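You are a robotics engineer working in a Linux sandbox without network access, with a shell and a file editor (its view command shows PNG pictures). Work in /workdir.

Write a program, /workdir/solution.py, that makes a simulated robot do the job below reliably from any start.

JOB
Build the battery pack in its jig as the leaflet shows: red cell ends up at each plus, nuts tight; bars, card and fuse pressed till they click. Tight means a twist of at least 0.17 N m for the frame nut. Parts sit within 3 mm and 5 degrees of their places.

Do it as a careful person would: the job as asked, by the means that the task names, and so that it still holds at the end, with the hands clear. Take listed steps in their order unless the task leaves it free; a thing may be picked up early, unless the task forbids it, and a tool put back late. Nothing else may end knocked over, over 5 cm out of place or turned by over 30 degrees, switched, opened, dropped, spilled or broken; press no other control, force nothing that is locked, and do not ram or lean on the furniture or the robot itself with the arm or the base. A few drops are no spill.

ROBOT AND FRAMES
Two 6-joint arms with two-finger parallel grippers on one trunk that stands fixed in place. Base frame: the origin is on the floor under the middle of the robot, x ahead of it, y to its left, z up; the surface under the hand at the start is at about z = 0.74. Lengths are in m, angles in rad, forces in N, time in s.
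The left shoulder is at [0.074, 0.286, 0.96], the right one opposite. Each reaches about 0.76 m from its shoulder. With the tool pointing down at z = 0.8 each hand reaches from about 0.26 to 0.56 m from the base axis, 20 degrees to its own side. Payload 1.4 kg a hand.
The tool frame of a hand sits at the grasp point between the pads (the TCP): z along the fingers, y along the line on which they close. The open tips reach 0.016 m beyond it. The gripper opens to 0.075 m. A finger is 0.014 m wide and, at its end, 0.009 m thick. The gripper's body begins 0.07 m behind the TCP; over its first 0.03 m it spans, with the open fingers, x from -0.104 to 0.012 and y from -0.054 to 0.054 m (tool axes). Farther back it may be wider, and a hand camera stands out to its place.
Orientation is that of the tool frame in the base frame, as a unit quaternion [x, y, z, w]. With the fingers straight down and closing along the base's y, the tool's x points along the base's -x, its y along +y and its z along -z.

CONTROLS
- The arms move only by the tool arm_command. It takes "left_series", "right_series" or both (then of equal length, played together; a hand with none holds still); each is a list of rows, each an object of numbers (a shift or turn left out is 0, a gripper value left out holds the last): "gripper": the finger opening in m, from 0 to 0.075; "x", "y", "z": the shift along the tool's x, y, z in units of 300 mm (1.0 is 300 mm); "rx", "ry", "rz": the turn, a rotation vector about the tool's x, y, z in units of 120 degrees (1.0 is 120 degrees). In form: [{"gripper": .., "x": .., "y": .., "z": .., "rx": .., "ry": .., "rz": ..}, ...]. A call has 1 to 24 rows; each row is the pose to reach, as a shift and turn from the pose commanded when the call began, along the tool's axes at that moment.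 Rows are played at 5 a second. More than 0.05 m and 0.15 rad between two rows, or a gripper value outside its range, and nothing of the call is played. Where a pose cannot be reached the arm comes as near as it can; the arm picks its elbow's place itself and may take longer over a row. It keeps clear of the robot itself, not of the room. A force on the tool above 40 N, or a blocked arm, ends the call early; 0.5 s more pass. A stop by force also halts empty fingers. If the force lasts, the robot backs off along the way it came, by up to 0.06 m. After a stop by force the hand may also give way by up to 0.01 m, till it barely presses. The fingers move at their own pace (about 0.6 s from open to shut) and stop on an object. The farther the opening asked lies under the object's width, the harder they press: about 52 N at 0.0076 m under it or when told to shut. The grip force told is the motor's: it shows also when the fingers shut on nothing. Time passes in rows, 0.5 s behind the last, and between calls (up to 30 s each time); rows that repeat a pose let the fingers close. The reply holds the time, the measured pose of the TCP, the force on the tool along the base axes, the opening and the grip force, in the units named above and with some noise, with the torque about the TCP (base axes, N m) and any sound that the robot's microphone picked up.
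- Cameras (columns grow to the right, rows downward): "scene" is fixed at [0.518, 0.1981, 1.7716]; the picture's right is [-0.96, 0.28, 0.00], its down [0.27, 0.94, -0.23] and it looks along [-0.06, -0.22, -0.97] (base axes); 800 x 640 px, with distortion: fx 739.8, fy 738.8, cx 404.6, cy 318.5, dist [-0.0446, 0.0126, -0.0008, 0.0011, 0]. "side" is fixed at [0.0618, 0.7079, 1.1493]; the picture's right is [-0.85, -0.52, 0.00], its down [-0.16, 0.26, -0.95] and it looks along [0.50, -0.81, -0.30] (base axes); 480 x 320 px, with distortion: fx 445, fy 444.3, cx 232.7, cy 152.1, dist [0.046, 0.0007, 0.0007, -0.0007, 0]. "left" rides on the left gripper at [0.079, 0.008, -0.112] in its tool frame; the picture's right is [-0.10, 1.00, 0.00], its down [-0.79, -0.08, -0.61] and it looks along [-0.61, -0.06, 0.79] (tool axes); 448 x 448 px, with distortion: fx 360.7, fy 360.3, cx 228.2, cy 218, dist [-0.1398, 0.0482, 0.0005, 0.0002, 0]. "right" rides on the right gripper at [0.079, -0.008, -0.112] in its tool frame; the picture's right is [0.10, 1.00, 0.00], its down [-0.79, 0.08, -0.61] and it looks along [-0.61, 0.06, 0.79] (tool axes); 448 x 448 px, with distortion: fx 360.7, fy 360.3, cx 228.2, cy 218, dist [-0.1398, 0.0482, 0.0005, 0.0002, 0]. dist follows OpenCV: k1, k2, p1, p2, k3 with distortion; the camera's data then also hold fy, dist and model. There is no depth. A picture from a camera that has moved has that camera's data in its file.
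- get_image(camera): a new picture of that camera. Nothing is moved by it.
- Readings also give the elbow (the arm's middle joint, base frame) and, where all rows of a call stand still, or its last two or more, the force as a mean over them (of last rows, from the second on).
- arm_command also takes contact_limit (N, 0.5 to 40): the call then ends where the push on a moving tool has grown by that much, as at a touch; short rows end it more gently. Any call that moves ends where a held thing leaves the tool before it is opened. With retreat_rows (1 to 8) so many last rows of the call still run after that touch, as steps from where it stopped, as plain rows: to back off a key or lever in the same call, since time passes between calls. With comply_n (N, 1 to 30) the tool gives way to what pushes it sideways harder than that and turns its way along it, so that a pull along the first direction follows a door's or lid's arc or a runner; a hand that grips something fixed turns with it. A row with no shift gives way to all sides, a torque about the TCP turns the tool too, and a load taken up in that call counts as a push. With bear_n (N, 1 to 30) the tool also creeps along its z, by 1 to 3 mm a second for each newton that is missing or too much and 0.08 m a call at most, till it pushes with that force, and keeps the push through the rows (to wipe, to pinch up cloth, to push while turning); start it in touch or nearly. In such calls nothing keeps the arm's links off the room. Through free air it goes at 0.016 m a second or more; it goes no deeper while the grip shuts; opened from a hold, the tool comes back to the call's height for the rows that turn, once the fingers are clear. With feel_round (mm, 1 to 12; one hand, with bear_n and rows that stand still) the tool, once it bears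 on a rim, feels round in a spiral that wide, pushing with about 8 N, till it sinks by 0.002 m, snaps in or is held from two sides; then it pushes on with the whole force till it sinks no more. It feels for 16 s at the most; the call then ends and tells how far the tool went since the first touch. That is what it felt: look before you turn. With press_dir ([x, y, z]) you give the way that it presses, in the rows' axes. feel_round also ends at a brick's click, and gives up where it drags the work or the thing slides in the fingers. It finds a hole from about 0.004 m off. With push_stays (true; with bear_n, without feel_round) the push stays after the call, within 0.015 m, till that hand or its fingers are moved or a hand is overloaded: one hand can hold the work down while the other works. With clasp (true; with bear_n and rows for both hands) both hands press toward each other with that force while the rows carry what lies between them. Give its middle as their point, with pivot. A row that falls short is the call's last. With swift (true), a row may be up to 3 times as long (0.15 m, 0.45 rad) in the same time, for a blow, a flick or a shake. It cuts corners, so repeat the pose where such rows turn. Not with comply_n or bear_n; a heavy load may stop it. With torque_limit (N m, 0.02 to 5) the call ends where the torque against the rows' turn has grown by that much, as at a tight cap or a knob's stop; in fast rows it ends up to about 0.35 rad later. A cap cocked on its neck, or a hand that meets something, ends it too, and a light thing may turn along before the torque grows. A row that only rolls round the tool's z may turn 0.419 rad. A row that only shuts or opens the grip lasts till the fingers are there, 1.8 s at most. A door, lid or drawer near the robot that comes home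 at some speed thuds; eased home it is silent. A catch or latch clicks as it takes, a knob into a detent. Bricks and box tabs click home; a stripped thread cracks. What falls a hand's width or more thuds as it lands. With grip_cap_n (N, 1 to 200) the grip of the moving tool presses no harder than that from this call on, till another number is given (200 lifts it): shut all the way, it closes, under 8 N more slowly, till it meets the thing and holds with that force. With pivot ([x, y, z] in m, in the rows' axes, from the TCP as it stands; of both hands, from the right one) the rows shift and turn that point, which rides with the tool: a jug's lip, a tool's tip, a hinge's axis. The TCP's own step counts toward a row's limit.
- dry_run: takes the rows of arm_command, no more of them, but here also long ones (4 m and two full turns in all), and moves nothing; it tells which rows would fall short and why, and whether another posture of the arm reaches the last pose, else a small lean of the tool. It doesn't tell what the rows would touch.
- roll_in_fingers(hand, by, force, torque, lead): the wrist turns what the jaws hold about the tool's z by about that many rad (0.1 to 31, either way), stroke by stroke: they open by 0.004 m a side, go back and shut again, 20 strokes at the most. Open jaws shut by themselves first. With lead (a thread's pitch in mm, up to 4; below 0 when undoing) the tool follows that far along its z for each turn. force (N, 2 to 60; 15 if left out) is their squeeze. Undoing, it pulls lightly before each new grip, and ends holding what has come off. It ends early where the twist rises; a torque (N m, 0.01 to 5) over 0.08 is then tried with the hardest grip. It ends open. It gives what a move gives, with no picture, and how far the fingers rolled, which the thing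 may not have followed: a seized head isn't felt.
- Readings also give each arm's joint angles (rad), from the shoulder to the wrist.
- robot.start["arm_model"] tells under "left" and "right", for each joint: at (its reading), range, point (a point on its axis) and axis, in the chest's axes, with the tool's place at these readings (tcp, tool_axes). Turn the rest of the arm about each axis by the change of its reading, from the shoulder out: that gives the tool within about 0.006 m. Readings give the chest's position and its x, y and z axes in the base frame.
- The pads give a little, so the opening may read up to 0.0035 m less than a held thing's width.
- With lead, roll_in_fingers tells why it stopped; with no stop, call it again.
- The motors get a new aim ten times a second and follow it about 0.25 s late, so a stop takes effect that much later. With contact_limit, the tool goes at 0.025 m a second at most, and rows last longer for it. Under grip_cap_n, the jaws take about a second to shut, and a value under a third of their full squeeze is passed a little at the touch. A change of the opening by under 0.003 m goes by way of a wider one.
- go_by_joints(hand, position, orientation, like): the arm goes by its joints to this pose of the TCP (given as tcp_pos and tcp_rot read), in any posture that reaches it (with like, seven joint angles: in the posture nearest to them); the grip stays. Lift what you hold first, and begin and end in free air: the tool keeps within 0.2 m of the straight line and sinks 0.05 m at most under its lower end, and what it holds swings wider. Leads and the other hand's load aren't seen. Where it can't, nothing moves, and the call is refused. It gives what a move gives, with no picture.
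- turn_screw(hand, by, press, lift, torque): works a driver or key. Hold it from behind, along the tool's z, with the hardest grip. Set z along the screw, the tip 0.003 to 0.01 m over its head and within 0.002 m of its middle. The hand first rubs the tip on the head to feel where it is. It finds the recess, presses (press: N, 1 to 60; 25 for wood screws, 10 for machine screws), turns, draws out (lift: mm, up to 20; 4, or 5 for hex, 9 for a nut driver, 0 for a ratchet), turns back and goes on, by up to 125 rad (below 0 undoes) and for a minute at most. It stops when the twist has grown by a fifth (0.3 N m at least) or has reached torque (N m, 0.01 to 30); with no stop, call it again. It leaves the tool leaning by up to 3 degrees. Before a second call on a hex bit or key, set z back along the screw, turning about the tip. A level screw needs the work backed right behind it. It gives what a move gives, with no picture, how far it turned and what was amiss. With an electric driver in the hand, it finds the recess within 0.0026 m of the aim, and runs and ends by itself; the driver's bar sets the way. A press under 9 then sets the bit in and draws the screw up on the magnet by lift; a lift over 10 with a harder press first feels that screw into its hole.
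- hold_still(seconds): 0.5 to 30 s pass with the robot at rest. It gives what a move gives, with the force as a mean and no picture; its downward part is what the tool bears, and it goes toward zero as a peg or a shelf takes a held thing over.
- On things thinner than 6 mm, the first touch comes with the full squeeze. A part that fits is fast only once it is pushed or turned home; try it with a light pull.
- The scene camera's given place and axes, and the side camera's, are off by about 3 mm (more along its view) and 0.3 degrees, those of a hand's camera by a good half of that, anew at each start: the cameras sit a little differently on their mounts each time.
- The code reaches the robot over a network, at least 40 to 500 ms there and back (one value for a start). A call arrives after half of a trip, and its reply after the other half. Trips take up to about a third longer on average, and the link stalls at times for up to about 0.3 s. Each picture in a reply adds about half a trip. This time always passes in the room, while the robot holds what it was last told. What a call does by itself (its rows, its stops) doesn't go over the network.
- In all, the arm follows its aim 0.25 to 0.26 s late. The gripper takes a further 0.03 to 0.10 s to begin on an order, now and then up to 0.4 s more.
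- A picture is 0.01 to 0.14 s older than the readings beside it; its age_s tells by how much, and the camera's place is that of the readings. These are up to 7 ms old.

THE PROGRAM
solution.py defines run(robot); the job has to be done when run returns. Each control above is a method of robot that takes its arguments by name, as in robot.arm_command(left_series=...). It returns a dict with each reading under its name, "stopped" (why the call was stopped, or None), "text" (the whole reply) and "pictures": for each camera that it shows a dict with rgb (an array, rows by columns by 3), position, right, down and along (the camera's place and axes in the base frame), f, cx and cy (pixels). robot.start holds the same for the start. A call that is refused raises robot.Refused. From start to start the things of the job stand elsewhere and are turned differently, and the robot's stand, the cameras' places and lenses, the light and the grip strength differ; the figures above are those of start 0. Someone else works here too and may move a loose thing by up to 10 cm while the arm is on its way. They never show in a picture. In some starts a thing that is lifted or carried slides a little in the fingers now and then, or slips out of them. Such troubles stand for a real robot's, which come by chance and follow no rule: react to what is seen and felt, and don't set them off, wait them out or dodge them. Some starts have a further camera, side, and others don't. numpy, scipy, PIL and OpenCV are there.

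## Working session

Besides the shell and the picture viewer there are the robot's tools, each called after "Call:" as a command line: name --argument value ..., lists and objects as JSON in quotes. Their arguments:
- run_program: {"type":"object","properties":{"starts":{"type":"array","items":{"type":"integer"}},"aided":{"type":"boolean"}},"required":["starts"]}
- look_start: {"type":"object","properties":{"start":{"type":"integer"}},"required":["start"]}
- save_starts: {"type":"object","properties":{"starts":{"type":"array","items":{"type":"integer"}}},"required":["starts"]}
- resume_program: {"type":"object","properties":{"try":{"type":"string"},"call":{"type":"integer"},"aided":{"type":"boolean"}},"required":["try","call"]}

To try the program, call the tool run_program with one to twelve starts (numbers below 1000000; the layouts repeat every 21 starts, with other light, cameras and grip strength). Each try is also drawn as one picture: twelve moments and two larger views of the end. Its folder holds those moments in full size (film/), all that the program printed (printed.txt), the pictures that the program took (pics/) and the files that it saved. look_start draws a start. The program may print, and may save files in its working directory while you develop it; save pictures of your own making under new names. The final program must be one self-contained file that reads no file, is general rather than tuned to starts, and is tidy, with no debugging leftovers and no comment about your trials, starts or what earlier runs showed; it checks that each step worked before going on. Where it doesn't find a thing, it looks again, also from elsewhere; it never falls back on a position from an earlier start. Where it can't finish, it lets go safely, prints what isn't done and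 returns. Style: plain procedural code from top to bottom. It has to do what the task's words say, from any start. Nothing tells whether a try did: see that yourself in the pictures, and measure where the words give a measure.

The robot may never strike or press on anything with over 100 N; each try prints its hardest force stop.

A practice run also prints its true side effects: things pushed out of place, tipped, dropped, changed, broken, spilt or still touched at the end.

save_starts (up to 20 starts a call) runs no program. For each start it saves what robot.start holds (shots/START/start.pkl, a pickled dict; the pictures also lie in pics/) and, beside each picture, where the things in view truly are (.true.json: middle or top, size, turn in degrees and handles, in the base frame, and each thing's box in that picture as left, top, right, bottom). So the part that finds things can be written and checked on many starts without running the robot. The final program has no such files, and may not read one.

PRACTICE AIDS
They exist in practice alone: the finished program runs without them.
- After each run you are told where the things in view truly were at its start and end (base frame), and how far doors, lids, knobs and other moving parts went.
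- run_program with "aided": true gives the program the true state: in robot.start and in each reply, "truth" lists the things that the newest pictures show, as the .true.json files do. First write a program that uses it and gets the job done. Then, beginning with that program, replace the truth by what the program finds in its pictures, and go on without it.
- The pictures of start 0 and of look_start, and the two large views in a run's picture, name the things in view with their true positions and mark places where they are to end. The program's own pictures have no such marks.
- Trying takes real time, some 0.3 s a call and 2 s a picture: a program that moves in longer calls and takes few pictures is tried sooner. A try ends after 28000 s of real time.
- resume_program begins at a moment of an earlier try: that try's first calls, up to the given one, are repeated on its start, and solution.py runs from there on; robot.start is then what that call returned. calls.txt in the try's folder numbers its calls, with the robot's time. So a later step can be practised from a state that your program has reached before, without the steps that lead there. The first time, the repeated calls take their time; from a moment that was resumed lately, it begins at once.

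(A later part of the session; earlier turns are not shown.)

```bash
cd /workdir; cat src/f_plan.py src/g_move.py
```

```text
# ---------------------------------------------------------------- grasps

PAD = 9
PADS = (0, 0, PAD)
HOVER = 40
SLACK = 3
BAR_GRIP = (0, 16, (0, -8, 8), (15, 12, 17.5))
CELL_GRIP = (0, 18, (0, -2, 2), (57, 50))
# For each kind: the axis that the fingers close along, the width there, and where the pads
# may lie along the other level axis and along z, the best first.
GRIPS = {
    "holder": [(0, 56.5, (0, -15, 15, -30, 30, -50, 50), (11, 14))],
    "frame": [(0, 30.5, (0, -20, 20, -45, 45, -70, 70, -100, 100), (9, 11.5))],
    "plus cell": [CELL_GRIP],
    "minus cell": [CELL_GRIP],
    "nut": [(0, 23, (0,), (11, 13))],
    "blue bar": [BAR_GRIP, (1, 40, (0, -3, 3), (15, 11))],
    "yellow bar": [(0, 16, (0, -12, 12, -28, 28), (15, 12, 17.5))],
    "red bar": [BAR_GRIP, (1, 40, (0, -3, 3), (15, 11))],
    "card": [(1, 60, (0, -3, 3, -6, 6, -8, 8), (30, 34, 24))],
    "fuse": [(1, 29, (0, -3, 3, -5.2, 5.2, -7.4, 7.4, -9.3, 9.3), (22, 26))],
}


@cache
def symmetries(kind):
    """The turns about a part's z that leave it the same."""
    count = 24 if is_round(kind) else 2 if kind.endswith(("bar", "fuse")) else 1
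    return np.array([pose(turn=(0, 0, 2 * np.pi * k / count)) for k in range(count)])


def hand_skin():
    """Points over a hand that grips nothing, and opens by SLACK a side: x, y, z, the way they
    move as it opens, and how much room they need (0 to 2)."""
    rows = []
    fingers = [(lattice(x, (-0.5 * side, (thick + SLACK) * side), z), side, piece // 2)
               for side in BOTH for piece, (x, thick, z) in enumerate(FINGER_BLOCKS)]
    for block, side, need in fingers + [(block, 0, 2) for block in BODY]:
        sizes = [length(block[-1] - block[-1 - step]) for step in (4, 2, 1)]
        shares = lattice(*[np.linspace(0, 1, int(size / (6.5, 11, 18)[need]) + 2) for size in sizes])
        shares = shares[((shares == 0) | (shares == 1)).any(1)]
        points = np.where(lattice((0, 1), (0, 1), (0, 1)), shares[:, None], 1 - shares[:, None]).prod(2) @ block
        rows += [(*point, side, need) for point in points]
    return np.array(rows, np.float32)


SKIN = hand_skin()
PAD_FACE = lattice(evenly(-7, 7, 1), [0], evenly(2, TIP, 1))
# The corners of a hand that come nearest to the table.
OUTPOSTS = np.float32([(-7, 0, TIP), (7, 0, TIP), (-30.5, 0, 5), (-49, 0, -11), (-104, 0, -46.5), (88, 0, -104), (102, 0, -123)])


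def hand_points(tools, widths):
    tools = np.float32(tools)
    opening = np.float32(widths)[:, None] / 2 * tools[:, :3, 1]
    return SKIN[:, :3] @ tools[:, :3, :3].transpose(0, 2, 1) + tools[:, None, :3, 3] + opening[:, None] * SKIN[:, 3, None]


@cache
def grips_of(kind):
    """All the poses of a hand on a part, with their widths and how poorly they hold."""
    rows = []
    for rank, (axis, width, alongs, heights) in enumerate(GRIPS[kind]):
        for sign in BOTH if len(symmetries(kind)) == 1 else (1,):
            closing = sign * np.eye(3)[axis]
            upright = pose_of_axes([np.cross(closing, (0, 0, -1)), closing, (0, 0, -1)], 0)
            for angle, along, height in lattice(np.arange(0, 360, 5) * DEG, alongs, heights):
                pads = pose(along * np.eye(3)[1 - axis] + (0, 0, height), closing * angle) @ upright
                cost = 2 * rank + 3 * abs(along) / max(max(alongs), 10) + abs(height - heights[0]) / 8
                rows.append((pads @ pose((0, 0, -PAD)), width, cost))
    tools, widths, costs = map(np.array, zip(*rows))
    solids = shape_of(kind).solids
    body = hand_points(tools, widths)[:, SKIN[:, 3] == 0].reshape(-1, 3)
    free = ~np.any([is_inside(solid, body, 8).reshape(len(tools), -1).any(1) for solid in solids], 0)
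    touch = np.array([is_inside(solids[0], apply(tool, PAD_FACE), 0).mean() for tool in tools])
    free &= touch > 0.22 * touch.max()
    return Record(tools=tools[free], widths=widths[free], costs=np.float32(costs[free]))


def room_around(*left_out):
    """Height maps of everything but these parts, each with a wider margin than the one before."""
    things = [thing for thing in known(*left_out) if thing.parent.kind != "arm"]
    heights = np.maximum(height_map(things), world.strangers)
    heights[:world.top.any(1).argmax() - 4] -= 50
    return np.array([cv2.dilate(heights, cv2.getStructuringElement(cv2.MORPH_ELLIPSE, (2 * cells + 1,) * 2)) + above
                     for cells, above in ((0, 0.8), (1, 0.8), (2, 1.5), (4, 6), (8, 14))])


def crowding(tools, widths, room):
    """A cost for how near the hand comes to things at each pose; infinite where it would touch them."""
    costs, need = np.zeros(len(tools)), np.int32(SKIN[:, 4])
    for start in range(0, len(tools), 100):
        batch = slice(start, start + 100)
        points = hand_points(tools[batch], widths[batch])
        rows, columns = map_cells(points)
        cells = np.ravel_multi_index((need, rows, columns), room.shape)
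        for level, cost in ((2, 0.5), (1, 2.5), (0, np.inf)):
            costs[batch][(room[level:].ravel()[cells] > points[..., 2] - float(table_level())).any(1)] = cost
    return costs


def body_room(tools):
    """How far ahead of the robot's base axis the whole hand stays."""
    return (tools[..., 0, :3] @ np.vstack(BODY).T).min(-1) + tools[..., 0, 3]


def strain(arm, tools, caution=1.0):
    """A cost for how near its limits the arm is at each pose; infinite beyond them."""
    joints = joints_to_reach(arm, tools)
    slack = np.minimum(joints - arm.limits[0], arm.limits[1] - joints).min(-1)
    elbow = arm.bends[2] + arm.signs[2] * (joints[..., 2] - arm.at[2])
    cost = 4 * np.exp(-slack / 0.15) + 3 * np.exp((0.25 - elbow) / 0.3) + np.maximum(180 - body_room(tools), 0) / 12
    return np.where((slack > 0.07 * caution - 0.045) & (elbow > 0.25 * caution) & (body_room(tools) > 115 * caution), cost, np.inf)


# ---------------------------------------------------------------- planning a part's way

REGRASP = 7


def station(thing, place, room, lift=HOVER):
    """A place of a part, with the cost of each way to hold it there (by arm, equal turn and grip)."""
    tools = (place @ symmetries(thing.kind))[:, None] @ thing.grips.tools
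    pitch = np.arctan2(-tools[..., 2, 0], -tools[..., 2, 2])
    use = (np.abs(tools[..., 2, 1]) < 0.3) & (pitch > -42 * DEG) & (pitch < 77 * DEG)
    corners = OUTPOSTS @ tools[use][:, :3, :3].transpose(0, 2, 1) + tools[use][:, None, :3, 3]
    use[use] = (room[0][map_cells(corners)] < corners[..., 2] - table_level()).all(1)
    costs = np.full((len(world.arms), *use.shape), np.inf, np.float32)
    for row, arm in zip(costs, world.arms):
        row[use] = np.maximum(strain(arm, tools[use]), strain(arm, raised(tools[use], lift)))
    return Record(place=place, costs=costs + np.float32((pitch / DEG - 10) / 30) ** 2, checked=False)


def check_room(thing, stop, room):
    """Adds to a station's costs how near the hand comes to other things."""
    turns, grips = np.nonzero(np.isfinite(stop.costs).any(0))
    tools = stop.place @ symmetries(thing.kind)[turns] @ thing.grips.tools[grips]
    stop.costs[:, turns, grips] += crowding(tools, thing.grips.widths[grips], room)
    stop.checked = True
    return stop


def free_spots(thing, room):
    """Poses in which a part may be put down for a new grasp."""
    spots = []
    taken = (room[3] > 7) | (cv2.erode(world.top, np.ones((15, 15), np.uint8)) == 0)
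    rest = resting(thing.shape, RESTS[thing.kind][0])
    corners = apply(rest, np.vstack(thing.shape.corners))
    sole = lattice(*[evenly(low - 6, high + 6, 6) for low, high in zip(corners.min(0)[:2], corners.max(0)[:2])], [0])
    centres = lattice(np.arange(260, 620, 20), np.arange(-400, 401, 20), [table_level()])
    for yaw in [0] if is_round(thing.kind) else np.arange(0, 2 * np.pi / (len(symmetries(thing.kind)) if rest[2, 2] > 0.9 else 1), 15 * DEG):
        turn = pose(turn=(0, 0, yaw))
        free = centres[~taken[map_cells(centres[:, None] + apply(turn, sole))].any(1)]
        while len(free):
            spots.append(pose(free[0]) @ turn @ rest)
            free = free[length(free - free[0]) > (50 if is_round(thing.kind) else 70)]
    return spots


def best_way(thing, start, spots, goal):
    """The cheapest way from station to station: its cost and its legs as (from, to, arm, grip)."""
    stops = [goal, *spots]
    costs = np.array([stop.costs.min(1) for stop in stops])
    onward, holding = np.r_[0, np.full(len(spots), np.inf)], []
    for _ in range(4 if spots else 1):
        table = costs + np.float32(onward)[:, None, None]
        holding.append((table.min(0) + thing.grips.costs, table.argmin(0)))
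        onward = np.r_[0, (costs[1:] + holding[-1][0]).min((1, 2)) + REGRASP]
    legs, total = [], (start.costs.min(1) + holding[-1][0]).min()
    while start is not goal and np.isfinite(total):
        value, following = holding.pop()
        arm, grip = np.unravel_index((start.costs.min(1) + value).argmin(), value.shape)
        legs.append((start, stops[following[arm, grip]], arm, grip))
        start = legs[-1][1]
    return total, legs


def is_in_reach(arm, tool):
    """Asks the robot about poses near its body, which the arm's model doesn't cover."""
    if body_room(tool) > 195:
        return True
    joints = np.linspace(joints_for(arm, arm.read), joints_to_reach(arm, tool), 5)[1:]
    return is_allowed(arm, [chain(arm, angles)[0] for angles in joints])


def hold_at(thing, stop, arm, grip):
    """The part's pose at a station, in the one of its equal turns that suits this grip."""
    return stop.place @ symmetries(thing.kind)[stop.costs[arm, :, grip].argmin()]


def plan(thing, seat, by_table):
    """The first leg of a part's best way to its seat, or None."""
    thing.grips, room = grips_of(thing.kind), room_around(thing)
    start = check_room(thing, station(thing, where(thing), room), room)
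    goal = check_room(thing, station(thing, where(first(seat.base)) @ seat.local, room, seat.depth + 20), room)
    if thing.kind == "nut":
        goal.costs[..., thing.grips.tools[:, 2, 2] > -0.999] = np.inf
    spots = [station(thing, spot, room) for spot in free_spots(thing, room)] if by_table else []
    for _ in range(400):
        cost, legs = best_way(thing, start, spots, goal)
        if not legs:
            break
        if [check_room(thing, stop, room) for _, stop, _, _ in legs if not stop.checked]:
            continue
        blocked = [(stop, arm, grip) for *ends, arm, grip in legs for stop in ends
                   if not is_in_reach(world.arms[arm], hold_at(thing, stop, arm, grip) @ thing.grips.tools[grip])]
        if not blocked:
            _, stop, arm, grip = legs[0]
            turn = np.linalg.inv(start.place) @ hold_at(thing, start, arm, grip)
            base = first(seat.base) if stop is goal else world.table
            end = np.linalg.inv(where(base)) @ hold_at(thing, stop, arm, grip) @ np.linalg.inv(turn)
            spot = spot_on(base, end, seat.depth, seat.rest) if stop is goal else spot_on(base, end)
            return Record(cost=cost, thing=thing, arm=world.arms[arm], grip=turn @ thing.grips.tools[grip],
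                          width=thing.grips.widths[grip], spot=spot, legs=legs)
        for stop, arm, grip in blocked:
            tools = (stop.place @ symmetries(thing.kind))[:, None] @ thing.grips.tools
            tool = hold_at(thing, stop, arm, grip) @ thing.grips.tools[grip]
            alike = (tools[..., :3, :3] * tool[:3, :3]).sum((-1, -2)) > 2.99
            stop.costs[arm][alike & (body_room(tools) < body_room(tool) + 1)] = np.inf
    return None


def choose_leg(things, seat):
    """The best next move toward a seat of any of these parts; the wider searches are made only where needed."""
    legs = []
    for by_table, enough in ((False, 11), (True, np.inf)):
        legs += filter(None, (plan(thing, seat, by_table) for thing in things))
        if any(leg.cost < enough for leg in legs):
            return min(legs, key=lambda leg: leg.cost)
    return None


def spare_spot(arm):
    """Where a hand can put down what it holds, as it holds it."""
    thing, room = arm.held, room_around()
    if thing.kind == "card":
        return spot_on(first("card rack"), homes_of(thing)[0][1], 12.6, 5)
    places = np.concatenate([spot @ symmetries(thing.kind) for spot in free_spots(thing, room)])
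    tools = places @ np.linalg.inv(thing.local)
    costs = strain(arm, tools) + length(tools[:, :3, 3] - where(arm)[:3, 3]) / 200 + 3 * tools[:, 2, 2]
    for index in np.argsort(costs)[:min(np.isfinite(costs).sum(), 200)]:
        if np.isfinite(crowding(tools[[index]], [thing.width], room)[0]):
            return spot_on(world.table, np.linalg.inv(where(world.table)) @ places[index])
    raise Trouble(f"there is no room to put the {thing.kind} down")


def ways_onto(thing, room):
    """Poses of a shut hand with its tips on top of a part, and their costs for each arm."""
    body = apply(where(thing), thing.shape.corners[0])
    top = np.r_[body[body[:, 2] > body[:, 2].max() - 3].mean(0)[:2], body[:, 2].max()]
    angles = lattice(np.arange(-180, 180, 10), np.arange(-20, 65, 10))
    tools = np.array([pointing_down(top, yaw, pitch) @ pose((-7 * np.sign(pitch), 0, -TIP)) for yaw, pitch in angles * DEG])
    near = crowding(raised(tools, 1), np.zeros(len(tools)), room) + (angles[:, 1] / 15) ** 2
    return tools, np.array([near + np.maximum(strain(arm, tools), strain(arm, raised(tools, HOVER))) for arm in world.arms])


def plan_press(thing):
    """The arm that presses on a part, and its pose on it."""
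    tools, costs = ways_onto(thing, room_around(thing))
    arm, way = np.unravel_index(costs.argmin(), costs.shape)
    if np.isinf(costs[arm, way]):
        raise Trouble(f"the {thing.kind} cannot be pressed")
    return world.arms[arm], np.linalg.inv(where(thing)) @ tools[way]


def shifts_to_grip(thing, room):
    """The straight shifts on the table that bring a part nearer to a place where it can be gripped, the best first."""
    place, points = where(thing), thing.shape.edges[::4, :3]
    sole = apply(place, points - 3 * np.sign(points - thing.shape.middle))
    across = np.arange(-340, 341, 20)
    shifts = lattice(np.arange(-160, 81, 20), across, [0])
    ends = map_cells(sole + shifts[:, None])
    free = ((room[2][ends] < 3) & (cv2.erode(world.top, np.ones((21, 21), np.uint8))[ends] > 0)).all(1)
    costs = np.full(len(shifts), 1e3, np.float32)
    for k in np.flatnonzero(free):
        grip = check_room(thing, station(thing, pose(shifts[k]) @ place, room), room).costs.min()
        costs[k] = min(grip + max(sole[:, 0].mean() + shifts[k, 0] - 480, 0) / 15, 1e3)
    for _ in range(40):
        onward = cv2.erode(costs.reshape(-1, len(across)), cv2.getStructuringElement(cv2.MORPH_CROSS, (3, 3)))
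        costs[free] = np.minimum(costs, onward.ravel() + 2)[free]
    for k in np.argsort(costs + length(shifts) / 60):
        if costs[k] < 1e3 and 15 < length(shifts[k]) < 130:
            if room[0][map_cells(sole + np.linspace(0.15, 1, 20)[:, None, None] * shifts[k])].max() < 3:
                yield shifts[k]


def plan_drag(thing):
    """The arm, its pose on a part that lies flat, and the shift by which it slides the part."""
    room = room_around(thing)
    tools, costs = ways_onto(thing, room)
    usable = np.isfinite(costs).any(0) & (tools[:, 2, 3] < table_level() + 50)
    tools, costs = tools[usable], costs[:, usable]
    for shift in shifts_to_grip(thing, room) if usable.any() else []:
        near = [crowding(pose(share * shift) @ tools, np.zeros(len(tools)), room) for share in np.linspace(0.1, 1, 7)]
        total = costs + np.max(near, 0) + [strain(arm, pose(shift) @ tools) for arm in world.arms]
        arm, way = np.unravel_index(total.argmin(), total.shape)
        if np.isfinite(total[arm, way]):
            return world.arms[arm], np.linalg.inv(where(thing)) @ tools[way], shift * (1 + 8 / length(shift))
    raise Trouble(f"the {thing.kind} cannot be reached")

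# ---------------------------------------------------------------- moving

ROW_UNITS = np.repeat([300, 120 * DEG], 3)
STIFFNESS = 1000 * np.array([400, 400, 400, 20, 18, 9])  # of the joints, in N mm a rad


def act(control, **arguments):
    """Calls the robot and takes in its readings."""
    reply = getattr(world.robot, control)(**arguments)
    for arm in world.arms:
        note_pose(arm, read_pose(reply, arm.name))
        arm.gap = 1000 * reply[arm.name + "_finger_gap"]
        arm.force, arm.moment = np.array(reply[arm.name + "_wrist_force"]), 1000 * np.array(reply[arm.name + "_moment"])
    world.clicks += "snap" in reply["text"] or "click" in reply["text"]
    return reply


def rows_for(origin, readings):
    return [dict(zip(("x", "y", "z", "rx", "ry", "rz"), map(float, offset(origin, reading) / ROW_UNITS)))
            for reading in readings]


def play(arm, readings, gap=None, told=None, **options):
    """Moves a hand through poses that are given as the robot reads them. A hand under load is not
    where it was last told to be."""
    origins = [arm.read if told is None else told, *readings]
    for start in range(0, len(readings), 24):
        rows = rows_for(origins[start], readings[start:start + 24])
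        if gap is not None:
            rows[0]["gripper"] = float(np.clip(gap, 0, 75)) / 1000
        reply = act("arm_command", **{arm.name + "_series": rows}, **options)
        if reply["stopped"]:
            break
    return reply


def between(start, end, step=35.0, turn=0.12):
    """Poses in a straight line after start and up to end."""
    motion = offset(start, end)
    count = int(max(length(motion[:3]) / step, length(motion[3:]) / turn)) + 1
    return [moved(start, motion * (k + 1) / count) for k in range(count)]


def go(arm, target, step=35.0, gap=None, **options):
    """Moves a hand straight to where it truly is at the target."""
    goal = reading_for(arm, target)
    return play(arm, between(arm.read, goal, step) + [goal], gap, **options)


def check_hold(arm):
    if arm.held and arm.gap < arm.held.width - 5:
        raise Trouble(f"the {arm.held.kind} slipped out of the fingers")


def check_move(arm, reply):
    check_hold(arm)
    if reply["stopped"]:
        raise Trouble(f"the {arm.name} arm was stopped: {reply['stopped']}")


def servo(arm, target, within, turn=0.012, tries=4):
    """Corrects a hand till its grasp point, or the foot of what it holds, is at the target.
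    The joints stick a little, so the wrist is left alone once it is near enough."""
    point = arm.held.local[:3, 3] if arm.held else np.zeros(3)
    for _ in range(tries):
        shift = apply(target, point) - apply(where(arm), point)
        if length(offset(where(arm), target)[3:]) > turn or length(shift) > 6:
            goal = reading_for(arm, target)
        elif length(shift * (1, 1, 0.6)) > within:
            joints = joints_for(arm, arm.read)
            motions = chain(arm, joints)[1][:, :3]
            joints[:3] += np.linalg.solve(motions[:3] + np.cross(motions[3:].T, apply(arm.read, point)).T, shift)
            goal = chain(arm, joints)[0]
        else:
            break
        check_move(arm, play(arm, between(arm.read, goal, 10) + [goal]))


def spaced(arm, joints, step, turn):
    """Read poses along a path of joint angles, as far apart as a row may be."""
    poses = [chain(arm, angles)[0] for angles in joints]
    motions = np.array([offset(a, b) for a, b in zip(poses, poses[1:])])
    rows = np.r_[0, np.cumsum(np.maximum(length(motions[:, :3]) / step, length(motions[:, 3:]) / turn))]
    shares = np.linspace(0, 1, int(rows[-1]) + 3)[1:]
    marks = rows[-1] * np.minimum(shares * 1.1, 0.5 + shares / 2)
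    return [chain(arm, angles)[0] for angles in np.transpose([np.interp(marks, rows, angle) for angle in joints.T])]


def park_pose(arm):
    return pointing_down((200, arm.side * 520, 980), arm.side * 50 * DEG)


def path_depth(arm, joints, room):
    """How deep the hand and its load come into the room that other things need."""
    reads = np.array([chain(arm, angles)[0] for angles in joints])
    tools = np.array([locate_hand(arm, read)[0] for read in reads])
    points = hand_points(tools, np.full(len(tools), max(arm.gap, 30)))
    if arm.held:
        load = apply(arm.held.local, arm.held.shape.edges[::3, :3])
        points = np.hstack([points, [apply(tool, load) for tool in tools]])
    body = np.minimum(body_room(reads[[0, -1]]).min(), 170) - body_room(reads)[reads[:, 2, 3] < 930].min(initial=999)
    return max((room[map_cells(points)] + table_level() - points[..., 2]).max(), body - 3)


def route(arm, target):
    """Joint angles that lead up, over everything and down to the target, by the lowest clear way."""
    start, room = where(arm), room_around()[-1]
    ends = [joints_for(arm, arm.read), joints_to_reach(arm, target)]
    drawn_in = joints_for(arm, pointing_down((330, arm.side * 300, 940)))
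    shares, ways = np.linspace(0, 1, 41)[:, None], []
    for lift, pull in sorted(lattice(np.arange(0, 141, 20), (0, 0.3, 0.6, 1)), key=lambda way: way @ (1, 150)):
        level = min(start[2, 3], target[2, 3]) + lift
        up, down = (joints_to_reach(arm, np.array([raised(end, share * max(0, level - end[2, 3])) for share in shares[::4, 0]]))
                    for end in (start, target))
        over = up[-1] + shares * (down[-1] - up[-1])
        over[:, 1:5] += pull * np.sin(np.pi * shares) * (drawn_in - over)[:, 1:5]
        over = np.clip(over, *(arm.limits + [[0.02], [-0.02]]))
        ways.append((path_depth(arm, over, room), np.vstack([ends[0], up[1:-1], over, down[-2:0:-1], ends[1]])))
        if ways[-1][0] <= 0:
            break
    return min(ways, key=lambda way: way[0])[1]


def sweep(arm, joints, gap=None):
    check_move(arm, play(arm, spaced(arm, joints, *((28, 0.11) if arm.held else (40, 0.125))), gap))


def park(arm):
    if length(where(arm)[:3, 3] - park_pose(arm)[:3, 3]) > 100:
        sweep(arm, route(arm, park_pose(arm)))


def travel(arm, target, gap=None):
    """Takes a hand to a pose in free air, with the other one out of the way."""
    for other in world.arms:
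        if other is not arm:
            park(other)
    sweep(arm, route(arm, target), gap)


def set_fingers(arm, gap):
    return play(arm, [arm.read] * 3, gap)


def lower(arm, depth):
    """Sinks a hand slowly till it touches, or by this much."""
    goal = reading_for(arm, raised(where(arm), -depth))
    play(arm, between(arm.read, goal, 1.3), contact_limit=5)
    check_hold(arm)


def is_allowed(arm, readings):
    """Asks the robot if it would go to the last of these poses, and not stop short of its own body."""
    text = world.robot.dry_run(**{arm.name + "_series": rows_for(arm.read, readings)})["text"]
    return f"{len(readings)} (" not in text or f"row {len(readings)}: the arm would meet the other arm" in text


def ease_off(arm):
    """Takes back the push that a hand keeps up. The load on its soft joints tells where it is told to be."""
    for _ in range(3):
        if length(arm.force) > 4:
            joints = joints_for(arm, arm.read)
            torques = np.r_[arm.force, arm.moment + np.cross(arm.read[:3, 3], arm.force)] @ chain(arm, joints)[1]
            told = chain(arm, joints - torques / STIFFNESS)[0]
            play(arm, between(told, arm.read, 10, 0.06) + [arm.read], told=told)


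def bear_down(arm, force, shifts=np.zeros((10, 3)), **options):
    """Presses straight down with this force while the hand goes through these shifts, and eases off."""
    down = [-float(part) for part in where(arm)[2, :3]]
    play(arm, [pose(shift) @ arm.read for shift in shifts], bear_n=force, press_dir=down, **options)
    ease_off(arm)
    unsettle(arm)
    check_hold(arm)
```

```bash
cd /workdir; cat src/h_seats.py src/i_look.py src/j_skills.py
```

```text
# ---------------------------------------------------------------- the leaflet

def seat(kind, base, at, depth, rest, clicks=False):
    """Where a part goes on another one, how far it sinks into it on the way, and by how much at the
    most it stands out when it has found its way in."""
    return Record(kind=kind, base=base, local=pose(at), depth=depth, rest=rest, clicks=clicks, thing=None)


def leaflet_steps():
    cells = [seat(kind, "holder", (ROW, POCKETS[i], 4.5), 13.2, 4)
             for kind, pockets in (("plus cell", (0, 1, 4, 5)), ("minus cell", (2, 3, 6, 7))) for i in pockets]
    return [seat("holder", "jig", (0, 0, 11.2), 6.8, 3), *cells,
            seat("frame", "holder", (ROW, 0, 62.4), 25.6, 3),
            *[seat("nut", "holder", (ROW, y, 74.6), 13.4, 10) for y in POSTS],
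            *[seat(kind, "holder", (ROW, y, 70.7), 3.9, 3, True)
              for kind, y in (("blue bar", -67.2), ("yellow bar", 0), ("red bar", 67.2))],
            seat("card", "holder", (-18.7, -35, 5), 12.7, 9, True),
            seat("fuse", "holder", (-18.7, 50.1, 6.7), 11, 9, True)]


def spot_on(base, local, depth=0, rest=0):
    return Record(base=base, local=local, depth=depth, rest=rest)


def pose_of(spot):
    return where(spot.base) @ spot.local

# ---------------------------------------------------------------- looking

NUDGED = np.array([2.5, 2.5, 0.1, 0.002, 0.002, 0.08])
SLIDES = np.outer([0.05, 0.7, 3], [2, 0.1, 2, 0.004, 0.07, 0.004])
IN_PLAY = np.array([0.5, 0.5, 0.1, 0.001, 0.001, 0.003])


def is_loose(thing):
    return thing.kind not in FIXED and thing.parent.kind != "arm" and all(thing is not seat.thing for seat in world.seats)


def slide_doubt(shot, thing):
    """The least doubt about a held part that lets it fit a picture about as well as a wider one does."""
    before, qualities = world.spread.copy(), []
    for doubt in SLIDES:
        loosen(thing, doubt, PADS)
        result = fit_part(shot, thing)
        qualities.append(result.quality if verdict(result) else 0)
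        world.spread = before.copy()
    return SLIDES[np.argmax(np.array(qualities) > max(qualities) - 0.1)]


def follow(shot, thing):
    """Tracks a part; one that may have moved, and is not seen in its place, is sought a little way round."""
    if thing.parent.kind == "arm":
        loosen(thing, slide_doubt(shot, thing), PADS)
    thing.seen, before = track(shot, thing), world.spread.copy()
    if thing.seen is False and is_loose(thing):
        loosen(thing, 2 * NUDGED)
        thing.seen = bool(track(shot, thing))
        world.spread = world.spread if thing.seen else before


def lose(thing):
    thing.not_at.append(apply(where(thing), thing.shape.middle))
    thing.found, thing.misses, thing.hunts = False, 0, 0


def look(arm):
    """Takes a picture with a hand's camera, and fits all that it shows."""
    picture = world.robot.get_image(camera=arm.name)["pictures"][arm.name]
    note_pose(arm, camera_pose(picture) @ np.linalg.inv(arm.mount))
    shot = develop(picture, arm.camera)
    if arm.gap > 25 and not arm.held:
        calibrate_camera(shot, arm)
    slope = relative_slope(first("jig"), arm.camera)[:3]
    if np.trace(slope @ world.spread @ slope.T) > 4 ** 2:
        align(shot)
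    for thing in known():
        follow(shot, thing)
        ray = where(arm.camera)[:3, 3] - where(thing)[:3, 3]
        thing.misses = 0 if thing.seen else thing.misses + (thing.seen is False and ray[2] > 0.45 * length(ray))
        if thing.misses > 1 and is_loose(thing):
            lose(thing)
    return shot


def look_from_above():
    return develop(world.robot.get_image(camera="scene")["pictures"]["scene"], world.scene)


def astray(shot):
    """The loose parts that are lost, or that a picture doesn't show in their places."""
    return [thing for thing in world.things if is_loose(thing)
            and (not thing.found or verdict(fit_part(shot, thing)) is False)]


def search_all(shot, things, ways, qualities):
    """Looks for these parts in so many of their ways of resting; the clearest finds are settled first."""
    for least in qualities:
        for thing in things:
            if not thing.seen:
                search(shot, thing, RESTS[thing.kind][:ways], least)


def hunt():
    """Looks for lost parts with the hands' cameras, first where they were last and then all over the table."""
    lost = [thing for thing in world.things if not thing.found and thing.hunts < 2]
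    views = list(lattice((290, 430, 570), np.arange(-420, 421, 140)))
    for thing in lost:
        thing.hunts, thing.seen = thing.hunts + 1, None
    while views and not all(thing.found for thing in lost):
        sought = next(thing for thing in lost if not thing.found)
        homes = homes_of(sought)
        last = sought.not_at[-1] if sought.not_at else where(first(homes[0][0] if homes else "jig"))[:3, 3]
        x, y = views.pop(length(np.array(views) - last[:2]).argmin())
        arm = world.arms[int(y < 0)]
        tool = pointing_down((0.7 * x + 50, y, table_level() + 150), 0, (x - 450) / 10 * DEG)
        if world.top[map_cells(np.array([x, y]))]:
            travel(arm, tool, 75)
            search_all(look(arm), [thing for thing in lost if not thing.found], None, [1.05])


def survey():
    """Checks the loose parts from above, and finds those that are not where they were."""
    if not astray(look_from_above()):
        return
    for arm in world.arms:
        park(arm)
    shot = look_from_above()
    things = astray(shot)
    for thing in things:
        thing.seen = None
    search_all(shot, things, None, [1.25, 1])
    hunt()
    for arm in world.arms:
        park(arm)
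    survey_table(look_from_above())


def set_up(robot):
    """Parks the arms and finds all parts in the scene camera's picture."""
    world.__dict__.update(robot=robot, state=np.zeros(STATES), spread=np.zeros((STATES, STATES)), used=0, nodes=[],
                          top=None, strangers=0, clicks=0, seats=leaflet_steps())
    world.table = add_node(None, pose((0, 0, 740)), [0, 0, 10, 0, 0, 0])
    world.scene = add_node(None, camera_pose(robot.start["pictures"]["scene"]), [3, 3, 5] + [0.005] * 3, balance=None)
    world.arms = [add_arm("left", 1, robot.start), add_arm("right", -1, robot.start)]
    kinds = [*FIXED, *sorted((seat.kind for seat in world.seats), key=lambda kind: -shape_of(kind).radius)]
    world.things = [add_node(world.table, np.eye(4), np.zeros(6), kind=kind, shape=shape_of(kind), found=False,
                             seen=None, misses=0, hunts=0, not_at=[]) for kind in kinds]
    for arm in world.arms:
        sweep(arm, np.linspace(joints_for(arm, arm.read), joints_for(arm, park_pose(arm)), 40), 75)
    find_parts(look_from_above())


def find_parts(shot):
    survey_table(shot)
    world.leaflets *= 0
    search_all(shot, [thing for thing in world.things if thing.shape.radius > 60], 1, [0])
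    survey_table(shot)
    search_all(shot, world.things, 1, [1.25, 1])
    survey_table(shot)


def get_bearings():
    """Lets each hand look at the table from a few sides, which tells how far off its readings are."""
    x, y, _ = where(first("jig"))[:3, 3]
    for arm in world.arms:
        for ahead, aside, height, yaw, pitch in ((0, 130, 220, -20, 0), (60, 100, 160, -80, 20), (40, 150, 140, 45, 5)):
            at = (min(x, 380) + ahead, y / 2 + arm.side * aside, table_level() + height)
            travel(arm, pointing_down(at, arm.side * yaw * DEG, pitch * DEG))
            look(arm)

# ---------------------------------------------------------------- handling a part

JOLTED = np.array([1, 1, 1.5, 0.03, 0.03, 0.02])
# Where to aim, try by try, across and along the holder.
AIMS = np.array([(0, 0), (-1.3, 0), (1.3, 0), (0, 1.2), (0, -1.2), (-2.6, 0), (2.6, 0), (-1.3, 1.2), (1.3, -1.2),
                 (-1.3, -1.2), (1.3, 1.2), (-4, 0), (4, 0), (0, 0)])
# The parts that are lowered again and again till they go in; the others feel for their way.
# A slanted hand slides ahead as it touches, so the thin ones are aimed a little short.
PECKS = {"holder": 1.5 * AIMS[:, ::-1], "card": AIMS - (0.7, 0), "fuse": AIMS - (0.7, 0)}
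ROCKING = np.outer([0] * 8 + [3, 6, 6, 3, 0, -3, -6, -6, -3, 0, 0], (1, 0, 0))


def look_at(arm, thing, doubt):
    loosen(thing, doubt)
    look(arm)


def approach(arm, thing, tool, gap):
    """Brings a hand over a pose on a part, and makes sure that the part is still there."""
    before = where(thing)
    travel(arm, raised(before @ tool, HOVER), gap)
    look_at(arm, thing, NUDGED * (1 if thing.parent is world.table else 0.2))
    if thing.found and thing.seen is False:
        lose(thing)
    shift = offset(before, where(thing))
    if not thing.found or length(shift[:3]) > 10 or length(shift[3:]) > 0.25:
        raise Trouble(f"the {thing.kind} is not where it was")
    servo(arm, raised(where(thing) @ tool, 20), 2.5, 0.03)
    look(arm)


def lift(arm, height=HOVER):
    check_move(arm, go(arm, raised(where(arm), height), 15))


def pick(leg):
    arm, thing, wider = leg.arm, leg.thing, np.array([8, 4, 0])
    costs = crowding(np.array([where(thing) @ leg.grip] * 3), leg.width + wider, room_around(thing))
    gap = leg.width + 2 * SLACK + wider[np.minimum(costs, 9).argmin()]
    approach(arm, thing, leg.grip, gap)
    servo(arm, where(thing) @ leg.grip, 0.8)
    miss = offset(where(thing) @ leg.grip, where(arm)) * (1, 0, 1, 0, 1, 0)
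    set_fingers(arm, 0)
    if abs(arm.gap + 1.5 - leg.width) > 3.5:
        set_fingers(arm, gap)
        lose(thing)
        raise Trouble(f"the fingers missed the {thing.kind}")
    lean = 0.012 if thing.parent is world.table else 0.025
    settle(thing, arm, np.linalg.inv(moved(leg.grip, miss)), [0.5, 0.15, 0.5, 0.01, lean, 0.01], PADS)
    arm.held, thing.width, thing.not_at = thing, leg.width, []
    lift(arm)


def hand_over(arm, spot, height, aim=(0, 0)):
    """The pose of a hand that holds its part so high over a spot."""
    return pose((*where(spot.base)[:2, :2] @ aim, height)) @ pose_of(spot) @ np.linalg.inv(arm.held.local)


def line_up(arm, spot, aim):
    """Brings the held part to just over its spot, going by the hand's camera."""
    thing = arm.held
    if spot.base.kind == "holder":
        loosen(spot.base, IN_PLAY)
    look(arm)
    if not np.isfinite(strain(arm, hand_over(arm, spot, 0), 0.4)) or not thing.seen:
        raise Trouble(f"the {thing.kind} has shifted too far in the fingers")
    servo(arm, hand_over(arm, spot, spot.depth + 5, aim), 1.5)
    look(arm)
    servo(arm, hand_over(arm, spot, spot.depth + 2.5, aim), 0.6, 0.008, 5)


def standing_out(thing, spot):
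    """How high the part's highest-riding end stands above its place."""
    corners = np.vstack(thing.shape.corners) * (not is_round(thing.kind))
    return (apply(where(thing), corners) - apply(pose_of(spot), corners))[:, 2].max()


def is_in(thing, spot, height):
    return standing_out(thing, spot) < height and length(where(thing)[:2, 3] - pose_of(spot)[:2, 3]) < 4.5


def sink_in(arm, spot):
    """Lowers the held part into a spot, and aims anew where it stays on the rim."""
    thing = arm.held
    travel(arm, hand_over(arm, spot, spot.depth + 20))
    for aim in PECKS.get(thing.kind, AIMS[:5]):
        line_up(arm, spot, aim)
        lower(arm, spot.depth + 3)
        if standing_out(thing, spot) > 1.5:
            lower(arm, standing_out(thing, spot))
        if standing_out(thing, spot) > spot.rest and thing.kind not in PECKS:
            bear_down(arm, 8, feel_round=4)
        look(arm)
        if is_in(thing, spot, spot.rest):
            return
        lift(arm, spot.depth + 8 - standing_out(thing, spot))
    raise Trouble(f"the {thing.kind} does not go into its place")


def leave_on(arm, base):
    thing, arm.held = arm.held, None
    settle(thing, base, np.linalg.inv(where(base)) @ where(thing), JOLTED)


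def let_go(arm, spot):
    thing = arm.held
    ease_off(arm)
    leave_on(arm, spot.base)
    if spot.base is world.table:
        settle(thing, spot.base, spot.local, NUDGED)
    set_fingers(arm, thing.width + 2 * SLACK)
    unsettle(arm)
    lift(arm, 25)
    look(arm)


def put_down(arm, spot):
    if spot.depth:
        sink_in(arm, spot)
    else:
        travel(arm, hand_over(arm, spot, 20))
        look(arm)
        servo(arm, hand_over(arm, spot, 5), 2.5)
        lower(arm, 6)
    let_go(arm, spot)


def tighten(arm, nut, spot):
    """Screws down a nut that sits on its post, till it has twice withstood the twist."""
    height, stops = where(arm)[2, 3] - where(nut)[2, 3], 0
    for _ in range(8):
        reply = act("roll_in_fingers", hand=arm.name, by=16, force=15, torque=0.28, lead=1.1)
        unsettle(arm)
        look_at(arm, nut, [0.5, 0.5, 2, 0.01, 0.01, 0])
        stops += "twist" in (reply["stopped"] or "") and is_in(nut, spot, 2)
        if stops == 2:
            return
        if nut.seen is False or not is_in(nut, spot, spot.rest):
            break
        middle = np.r_[where(nut)[:2, 3], where(nut)[2, 3] + height]
        servo(arm, pointing_down(middle, np.arctan2(-where(arm)[1, 0], -where(arm)[0, 0])), 1)
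    raise Trouble("the nut does not come tight")


def thumb(thing):
    """Presses on a part with the shut fingers, and rocks it across the holder."""
    arm, tool = plan_press(thing)
    approach(arm, thing, tool, 0)
    servo(arm, raised(where(thing) @ tool, 3), 0.7)
    clicks = world.clicks
    lower(arm, 8)
    if world.clicks == clicks:
        bear_down(arm, 25, ROCKING @ where(thing)[:3, :3].T)
    lift(arm, 25)
    look_at(arm, thing, JOLTED)


def install(arm, seat, spot):
    """Puts the held part in its seat, and makes it fast."""
    thing, clicks = arm.held, world.clicks
    sink_in(arm, spot)
    if seat.clicks and world.clicks == clicks:
        bear_down(arm, 20, feel_round=3)
    if thing.kind == "nut":
        leave_on(arm, spot.base)
        tighten(arm, thing, spot)
        lift(arm)
    else:
        let_go(arm, spot)
    for _ in range(3):
        if seat.clicks and world.clicks == clicks and thing.seen is not False and is_in(thing, spot, spot.rest):
            thumb(thing)
    if thing.seen is False or not is_in(thing, spot, 2.5) or seat.clicks and world.clicks == clicks:
        raise Trouble(f"the {thing.kind} does not sit in its place")
    settle(thing, spot.base, spot.local, [1, 1, 0.3, 0.005, 0.005, 0.005])
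    seat.thing = thing


def drag(thing):
    """Presses on a part that no grasp can take, and slides it to where there is more room and reach."""
    arm, tool, shift = plan_drag(thing)
    approach(arm, thing, tool, 0)
    servo(arm, raised(where(thing) @ tool, 3), 1.5)
    lower(arm, 8)
    start = where(arm)
    bear_down(arm, 6, np.linspace(0, 1, 24)[:, None] * (reading_for(arm, pose(shift) @ start) - arm.read)[:3, 3])
    went = (where(arm) - start)[:3, 3] * (1, 1, 0)
    settle(thing, world.table, np.linalg.inv(where(world.table)) @ pose(went) @ where(thing), 2 * NUDGED)
    lift(arm, 25)
    look(arm)


def clear_hands():
    """After a trouble: sets down what a hand still holds, and takes the hands up."""
    for arm in world.arms:
        for _ in range(2):
            if arm.held and arm.gap > arm.held.width - 5:
                try:
                    lift(arm, 25)
                    put_down(arm, spare_spot(arm))
                except (Trouble, world.robot.Refused) as trouble:
                    print(trouble)
        if arm.held:
            thing = arm.held
            if arm.gap > thing.width - 5:
                go(arm, raised(where(arm), table_level() - where(arm)[2, 3]), 3, contact_limit=5)
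            leave_on(arm, world.table)
            lose(thing)
            set_fingers(arm, thing.width + 2 * SLACK)
        if where(arm)[2, 3] < table_level() + 130:
            go(arm, raised(where(arm), HOVER), 15)


def advance(seat):
    """Takes the next step toward filling a seat."""
    survey()
    things = [thing for thing in known() if thing.kind == seat.kind and is_loose(thing)]
    if not things:
        raise Trouble(f"no {seat.kind} is to be seen")
    leg = choose_leg(things, seat)
    if leg is None:
        drag(things[0])
        return
    pick(leg)
    if leg.spot.base is world.table:
        put_down(leg.arm, leg.spot)
    else:
        install(leg.arm, seat, leg.spot)


def fill_seat(seat):
    for _ in range(14):
        try:
            advance(seat)
        except (Trouble, world.robot.Refused) as trouble:
            print(trouble)
            clear_hands()
        if seat.thing:
            return True
    return False
```

```bash
cd /workdir; cat ev.sh; cat lg.sh; cat dev/short.py; ls runs | tail -20; du -sh runs; W=150 ./ev.sh 022_start66 0 140 | head -120
```

```text
#!/bin/bash
# key events
/workdir/lg.sh $1 $2 $3 | grep -v "^  [0-9]* \(look\|dry\)\|^   search\|CHECKP\|^PROBE" | awk '!/^  [0-9]+ t/ || /bear_n|heard|FORCE|roll|blocked|reach/' | sed "s/ n[0-9]* d\[[^]]*\]//; s/{'contact_limit': 5}//; s/^ *//" | cut -c1-${W:-150} | uniq
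#!/bin/bash
# lg.sh run [from] [to]
f=/workdir/runs/$1/log.txt; [ -f $f ] || f=/workdir/runs/$1/printed.txt
sed -e "s/; the commanded pose is now the measured one//g; s/, 'press_dir': \[[^]]*\]//; s/stopped in row [0-9]* ([a-z]* hand): //g; s/stops so far: [0-9]*, the hardest at [0-9]* N//; s/np.float64//g; s/ (the readings are from after the stop)//g; s/it sank and bears again, or is held from two sides/SANK/g; s/the [a-z]* tool went since the first touch://; s/the force on the tool passed its limit at/FORCE/g; s/ arm_ / /; s/-0\.0/0/g; s/ 0\.0/ 0/g" $f | awk -v a=${2:-0} -v b=${3:-99999} '{ if ($1 ~ /^[0-9]+$/) n=$1+0; if (n>=a && n<=b) print }' | cut -c1-${W:-260}
_hm=height_map
def height_map(things):
    extra=[]
    if world.seats[0].thing and any(t is world.seats[0].thing for t in things):
        for s in world.seats[9:15]:
            if not s.thing: extra.append(Record(kind='x',shape=shape_of(s.kind),parent=world.seats[0].thing,local=s.local,slot=slice(STATES-6,STATES)))
    return _hm(list(things)+extra)
def probe():
    holder=first('holder'); room=room_around(holder); best=[]
    for y in POSTS:
        for yaw in range(-180,180,15):
            P=pointing_down(apply(where(holder),(ROW,y,88)),yaw*DEG,-20*DEG)
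            tools=np.array([P@pose((-px,0,-pz)) for px,pz in ((-10,14),(-50,-30),(-95,-58))])
            for arm in world.arms:
                best.append(((crowding(tools,np.zeros(3),room)+strain(arm,tools)+strain(arm,raised(tools,40))).max(),y,P,arm))
    c,y,P,arm=min(best,key=lambda b:b[0]); print('PROBE',c,y,arm.name)
    if np.isinf(c): return
    for i,px in enumerate((1,-12,-22,-32,-42,-52,-62,-72,-82,-92)):
        pz=min(16,16+(px+10)/1.55)
        P=pose(apply(where(holder),(ROW,y,88))-P[:3,3])@P; T=P@pose((-px,0,-pz))
        if i==0: travel(arm,raised(T,30),0)
        servo(arm,raised(T,12),2); look(arm); servo(arm,raised(T,7),1)
        goal=reading_for(arm,raised(where(arm),-30)); r=play(arm,between(arm.read,goal,1.3),contact_limit=4)
        a=apply(np.linalg.inv(where(arm))@where(holder),(ROW,y,88)); loosen(holder,IN_PLAY); look(arm)
        say('PROBE',px,bool(r['stopped']),fmt(a),fmt(apply(np.linalg.inv(where(arm))@where(holder),(ROW,y,88))))
        lift(arm,22)
_bd2=bear_down
def bear_down(arm,force,*a,**o):
    if arm.held and arm.held.kind=='card' and D.thumb: return
    _bd2(arm,force,*a,**o)
def run(robot):
    robot=Spy(robot); k=int(os.getcwd().split('start')[-1]); D.thumb=k%2
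    try:
        set_up(robot); get_bearings()
        fill_seat(world.seats[0])
        if k in (42,47): probe()
        for seat in world.seats[-2:]:
            for _ in range(5):
                try:
                    if not seat.thing: advance(seat)
                except Trouble as e: print('TROUBLE',e); clear_hands()
            say('SEAT',seat.kind,bool(seat.thing))
        [park(a) for a in world.arms]; look_from_above()
    except Exception: traceback.print_exc(file=__import__('sys').stdout)
018_start26
018_start28
019_start21
019_start23
019_start26
019_start44
020_start42
020_start44
020_start45
020_start47
020_start49
020_start52
021_start50
021_start56
022_start63
022_start66
022_start67
022_start70
022_start71
022_start80
13G	runs
[]
PICK holder left at[517.4 83.1 738.3] cost 0.7 legs 1 pitch 20/20 pad[0.0 0 11.0]
AIM [0.0 0]
lower holder [-0.1 -0.5 8.9] -> [0.4 -2.6 7.5][-0.4 0.2 0.3]
lower holder [0.4 -2.6 7.5] -> [0.3 -3.1 7.4][-0.4 0.1 0.2]
in? False holder out 8.4 [2.2 -3.4 7.4][-0.5 0 0.3]
AIM [0.0 -2.0]
lower holder [-0.2 -2.7 8.5] -> [0.2 -3.4 7.0][-0.4 0 0.1]
lower holder [0.2 -3.4 7.0] -> [0.4 -3.5 6.9][-0.4 0 0.1]
in? False holder out 8.3 [2.1 -3.6 7.3][-0.4 -0.2 0.2]
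AIM [0.0 2.0]
lower holder [0.4 2.5 8.6] -> [0.5 1.9 6.4][-0.3 -0.2 0.3]
lower holder [0.5 1.9 6.4] -> [1.0 1.7 6.5][-0.3 -0.2 0.3]
in? False holder out 7.9 [2.4 0.8 7.1][-0.3 -0.5 0.3]
AIM [1.8 0]
lower holder [2.0 -0.3 8.8] -> [1.2 -2.2 6.7][-0.4 -0.1 -0.1]
lower holder [1.2 -2.2 6.7] -> [1.1 -2.3 6.6][-0.4 -0.3 -0.1]
in? False holder out 8.6 [3.2 -2.8 7.5][-0.4 -0.5 -0.1]
AIM [-1.8 0]
lower holder [-1.9 0.1 9.6] -> [-1.6 -1.9 6.3][-0.3 0.3 -0.1]
lower holder [-1.6 -1.9 6.3] -> [-1.3 -2.9 5.3][-0.7 0.5 -0.1]
in? False holder out 8.4 [-1.0 -3.8 6.5][-0.8 0.3 -0.2]
AIM [0.0 -3.9]
lower holder [0.2 -3.9 8.3] -> [0.9 -6.7 7.3][-0.4 -0.2 -0.1]
lower holder [0.9 -6.7 7.3] -> [1.2 -6.5 7.2][-0.4 -0.2 0]
in? False holder out 8.4 [3.7 -6.5 7.4][-0.4 -0.4 0.1]
AIM [0.0 3.9]
lower holder [0.3 3.6 9.1] -> [0.8 2.8 6.4][-0.1 -0.2 0]
lower holder [0.8 2.8 6.4] -> [1.6 1.0 6.4][-0.1 -0.2 0]
in? False holder out 7.7 [3.3 0.2 7.1][-0.2 -0.5 0]
AIM [1.8 -2.0]
lower holder [1.2 -1.8 8.8] -> [2.5 -3.4 7.0][-0.4 0 -0.2]
lower holder [2.5 -3.4 7.0] -> [2.5 -3.5 7.0][-0.4 0 -0.2]
in? False holder out 8.4 [3.0 -4.6 7.5][-0.4 -0.2 -0.3]
AIM [-1.8 2.0]
lower holder [-2.6 2.4 8.5] -> [-3.3 1.2 0.1][-0.1 0.3 -0.3]
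in? True holder out 0.9 [-0.6 1.8 0.5][-0.2 -0.1 -0.1]
in? True holder out 0.7 [-0.4 1.6 0.6][0 0.1 -0.1]
SEAT holde 145 real 483
PICK plus cell right at[382.7 -371.9 738.2] cost 0.8 legs 1 pitch 0/0 pad[0.0 0 57.0]
```

```bash
cd /workdir; grep -n "SEAT" runs/022_start66/log.txt | head -20; W=170 ./ev.sh 022_start66 | awk '/SEAT minus/{n++} n>=4' | head -60
```

```text
171:SEAT holde 145 real 483
200:SEAT plus  41 real 547
231:SEAT plus  37 real 605
259:SEAT plus  35 real 662
295:SEAT plus  56 real 757
323:SEAT minus 36 real 820
488:SEAT minus 215 real 1202
515:SEAT minus 35 real 1252
673:SEAT minus 242 real 1716
718:SEAT frame FAILED 34 real 1878
SEAT minus 242 real 1716
PICK frame left at[601.1 76.3 739.3] cost 4.5 legs 1 pitch 35/35 pad[0.0 20.0 11.5]
the frame slipped out of the fingers
CLEAR HANDS
LOSE frame [510.3 -30.9 847.6]
the frame cannot be reached
CLEAR HANDS
the frame cannot be reached
CLEAR HANDS
the frame cannot be reached
CLEAR HANDS
the frame cannot be reached
CLEAR HANDS
the frame cannot be reached
CLEAR HANDS
the frame cannot be reached
CLEAR HANDS
the frame cannot be reached
CLEAR HANDS
the frame cannot be reached
CLEAR HANDS
the frame cannot be reached
CLEAR HANDS
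the frame cannot be reached
CLEAR HANDS
the frame cannot be reached
CLEAR HANDS
the frame cannot be reached
CLEAR HANDS
the frame cannot be reached
CLEAR HANDS
SEAT frame FAILED 34 real 1878
holde 145, plus  41, plus  37, plus  35, plus  56, minus 36, minus 215, minus 35, minus 242, frame FAILED 34 real 1881
```

```bash
cd /workdir; sed -n 674,692p runs/022_start66/log.txt | cut -c1-230; ls runs/022_start66 | grep -v pkl; ls runs/022_start66/film; cat sh.py
```

```text
PICK frame left at[601.1 76.3 739.3] cost 4.5 legs 1 pitch 35/35 pad[0.0 20.0 11.5]
  525 t924 arm_ r n22 d[-193.1 -366.3 138.9] got[-191.1 -368.0 136.3] F[-1.2 0.8 -0.1] gap23.8  
  526 t929 arm_ l n22 d[397.5 -420.0 -182.1] got[396.7 -417.9 -179.0] F[-3.0 0.6 1.8] gap44.6  
  527 look l hand [2.2 -0.9 -0.4 -0.1 0.0 -0.2] frame 0.94/0.92[0.3 1.5 0.0 0.0 -0.0 -0.0] minus cell 0.94/0.89[0.2 1.2 -0.0 -0.0 -0.0 0.0]
  528 t932 arm_ l n4 d[2.1 -2.7 -21.9] got[2.9 -3.2 -21.9] F[-6.3 1.4 1.2] gap44.6  
  529 look l hand [1.0 1.0 0.5 -0.2 0.0 -0.1] 
  530 t934 arm_ l n3 d[-2.0 0.0 -19.2] got[-3.1 0.3 -18.1] F[0.4 1.4 0.7] gap44.6  
  531 t935 arm_ l n2 d[1.1 0.1 -1.2] got[1.3 0.4 -1.4] F[-5.2 0.2 0.6] gap44.6  
  532 t937 arm_ l n3 d[0.0 -0.0 0.0] got[-0.7 -0.7 -0.6] F[4.3 -0.7 1.2] gap29.2  
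  533 t938 arm_ l n4 d[-0.2 0.2 40.1] got[-1.8 0.9 35.2] F[-0.1 0.0 -1.7] gap29.2  
  534 t941 arm_ l n13 d[-203.0 -161.2 89.3] got[-89.7 -110.5 76.0] F[-5.6 1.9 0.0] gap0.1  stopped in row 9 (left hand): the held thing left the tool; the commanded pose is now the measured one stopped in row 9 (left hand): the he
the frame slipped out of the fingers
CLEAR HANDS
LOSE frame [510.3 -30.9 847.6]
  535 t942 arm_ l n3 d[0.0 -0.0 0.0] got[0.8 1.3 -0.7] F[0.2 -0.5 0.0] gap37.1  
  536 t944 arm_ l n4 d[-0.1 0.5 40.1] got[-0.8 0.5 36.7] F[0.5 -0.9 -0.8] gap37.1  
  538 t950 arm_ l n22 d[-306.7 528.3 71.5] got[-305.3 529.5 73.5] F[0.6 1.8 1.0] gap37.1  
   search frame 1.25 True [(np.float64(1.46), '[524.0 46.4 754.9]', np.float64(0.0)), (np.float64(1.42), '[512.0 49.6 754.9]', np.float64(0.0))]
the frame cannot be reached
calls.txt
film
film.png
log.txt
pics
printed.txt
solution.py
00_0s.png
01_74s.png
02_156s.png
03_231s.png
04_388s.png
05_566s.png
06_767s.png
07_917s.png
08_984s.png
09_991s.png
10_999s.png
11_1000s.png
# usage: sh.py run n1 n2 ... : replays the looks and draws overlays (prefix r: raw)
from lib import *
def load(run,n):
    pic,cam,st=pickle.load(open(f'/workdir/runs/{run}/p{n:04d}.pkl','rb')); world.__dict__.update(st)
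    for t in world.things: t.shape=shape_of(t.kind)
    return pic,cam
def relook(run,n):
    pic,cam=load(run,n)
    class Rb:
        def get_image(s,camera): return {'pictures':{camera:pic}}
    world.robot=Rb()
    return look(cam.parent) if cam.parent else develop(pic,cam)
if __name__=='__main__':
    ims=[]
    for a in sys.argv[2:]:
        shot=relook(sys.argv[1],int(a.lstrip('r'))); s=2 if shot.camera.parent else 1
        im=cv2.resize(np.uint8(shot.rgb),None,fx=s,fy=s,interpolation=cv2.INTER_CUBIC) if a[0]=='r' else draw(shot,s)
        if len(sys.argv)>6: im=cv2.resize(im,None,fx=.7,fy=.7,interpolation=cv2.INTER_AREA)
        cv2.putText(im,a,(5,25),0,.8,(255,255,0),2); ims.append(im)
    save(grid(ims,2 if len(ims)<5 else 3),'/workdir/v/a.png')
```

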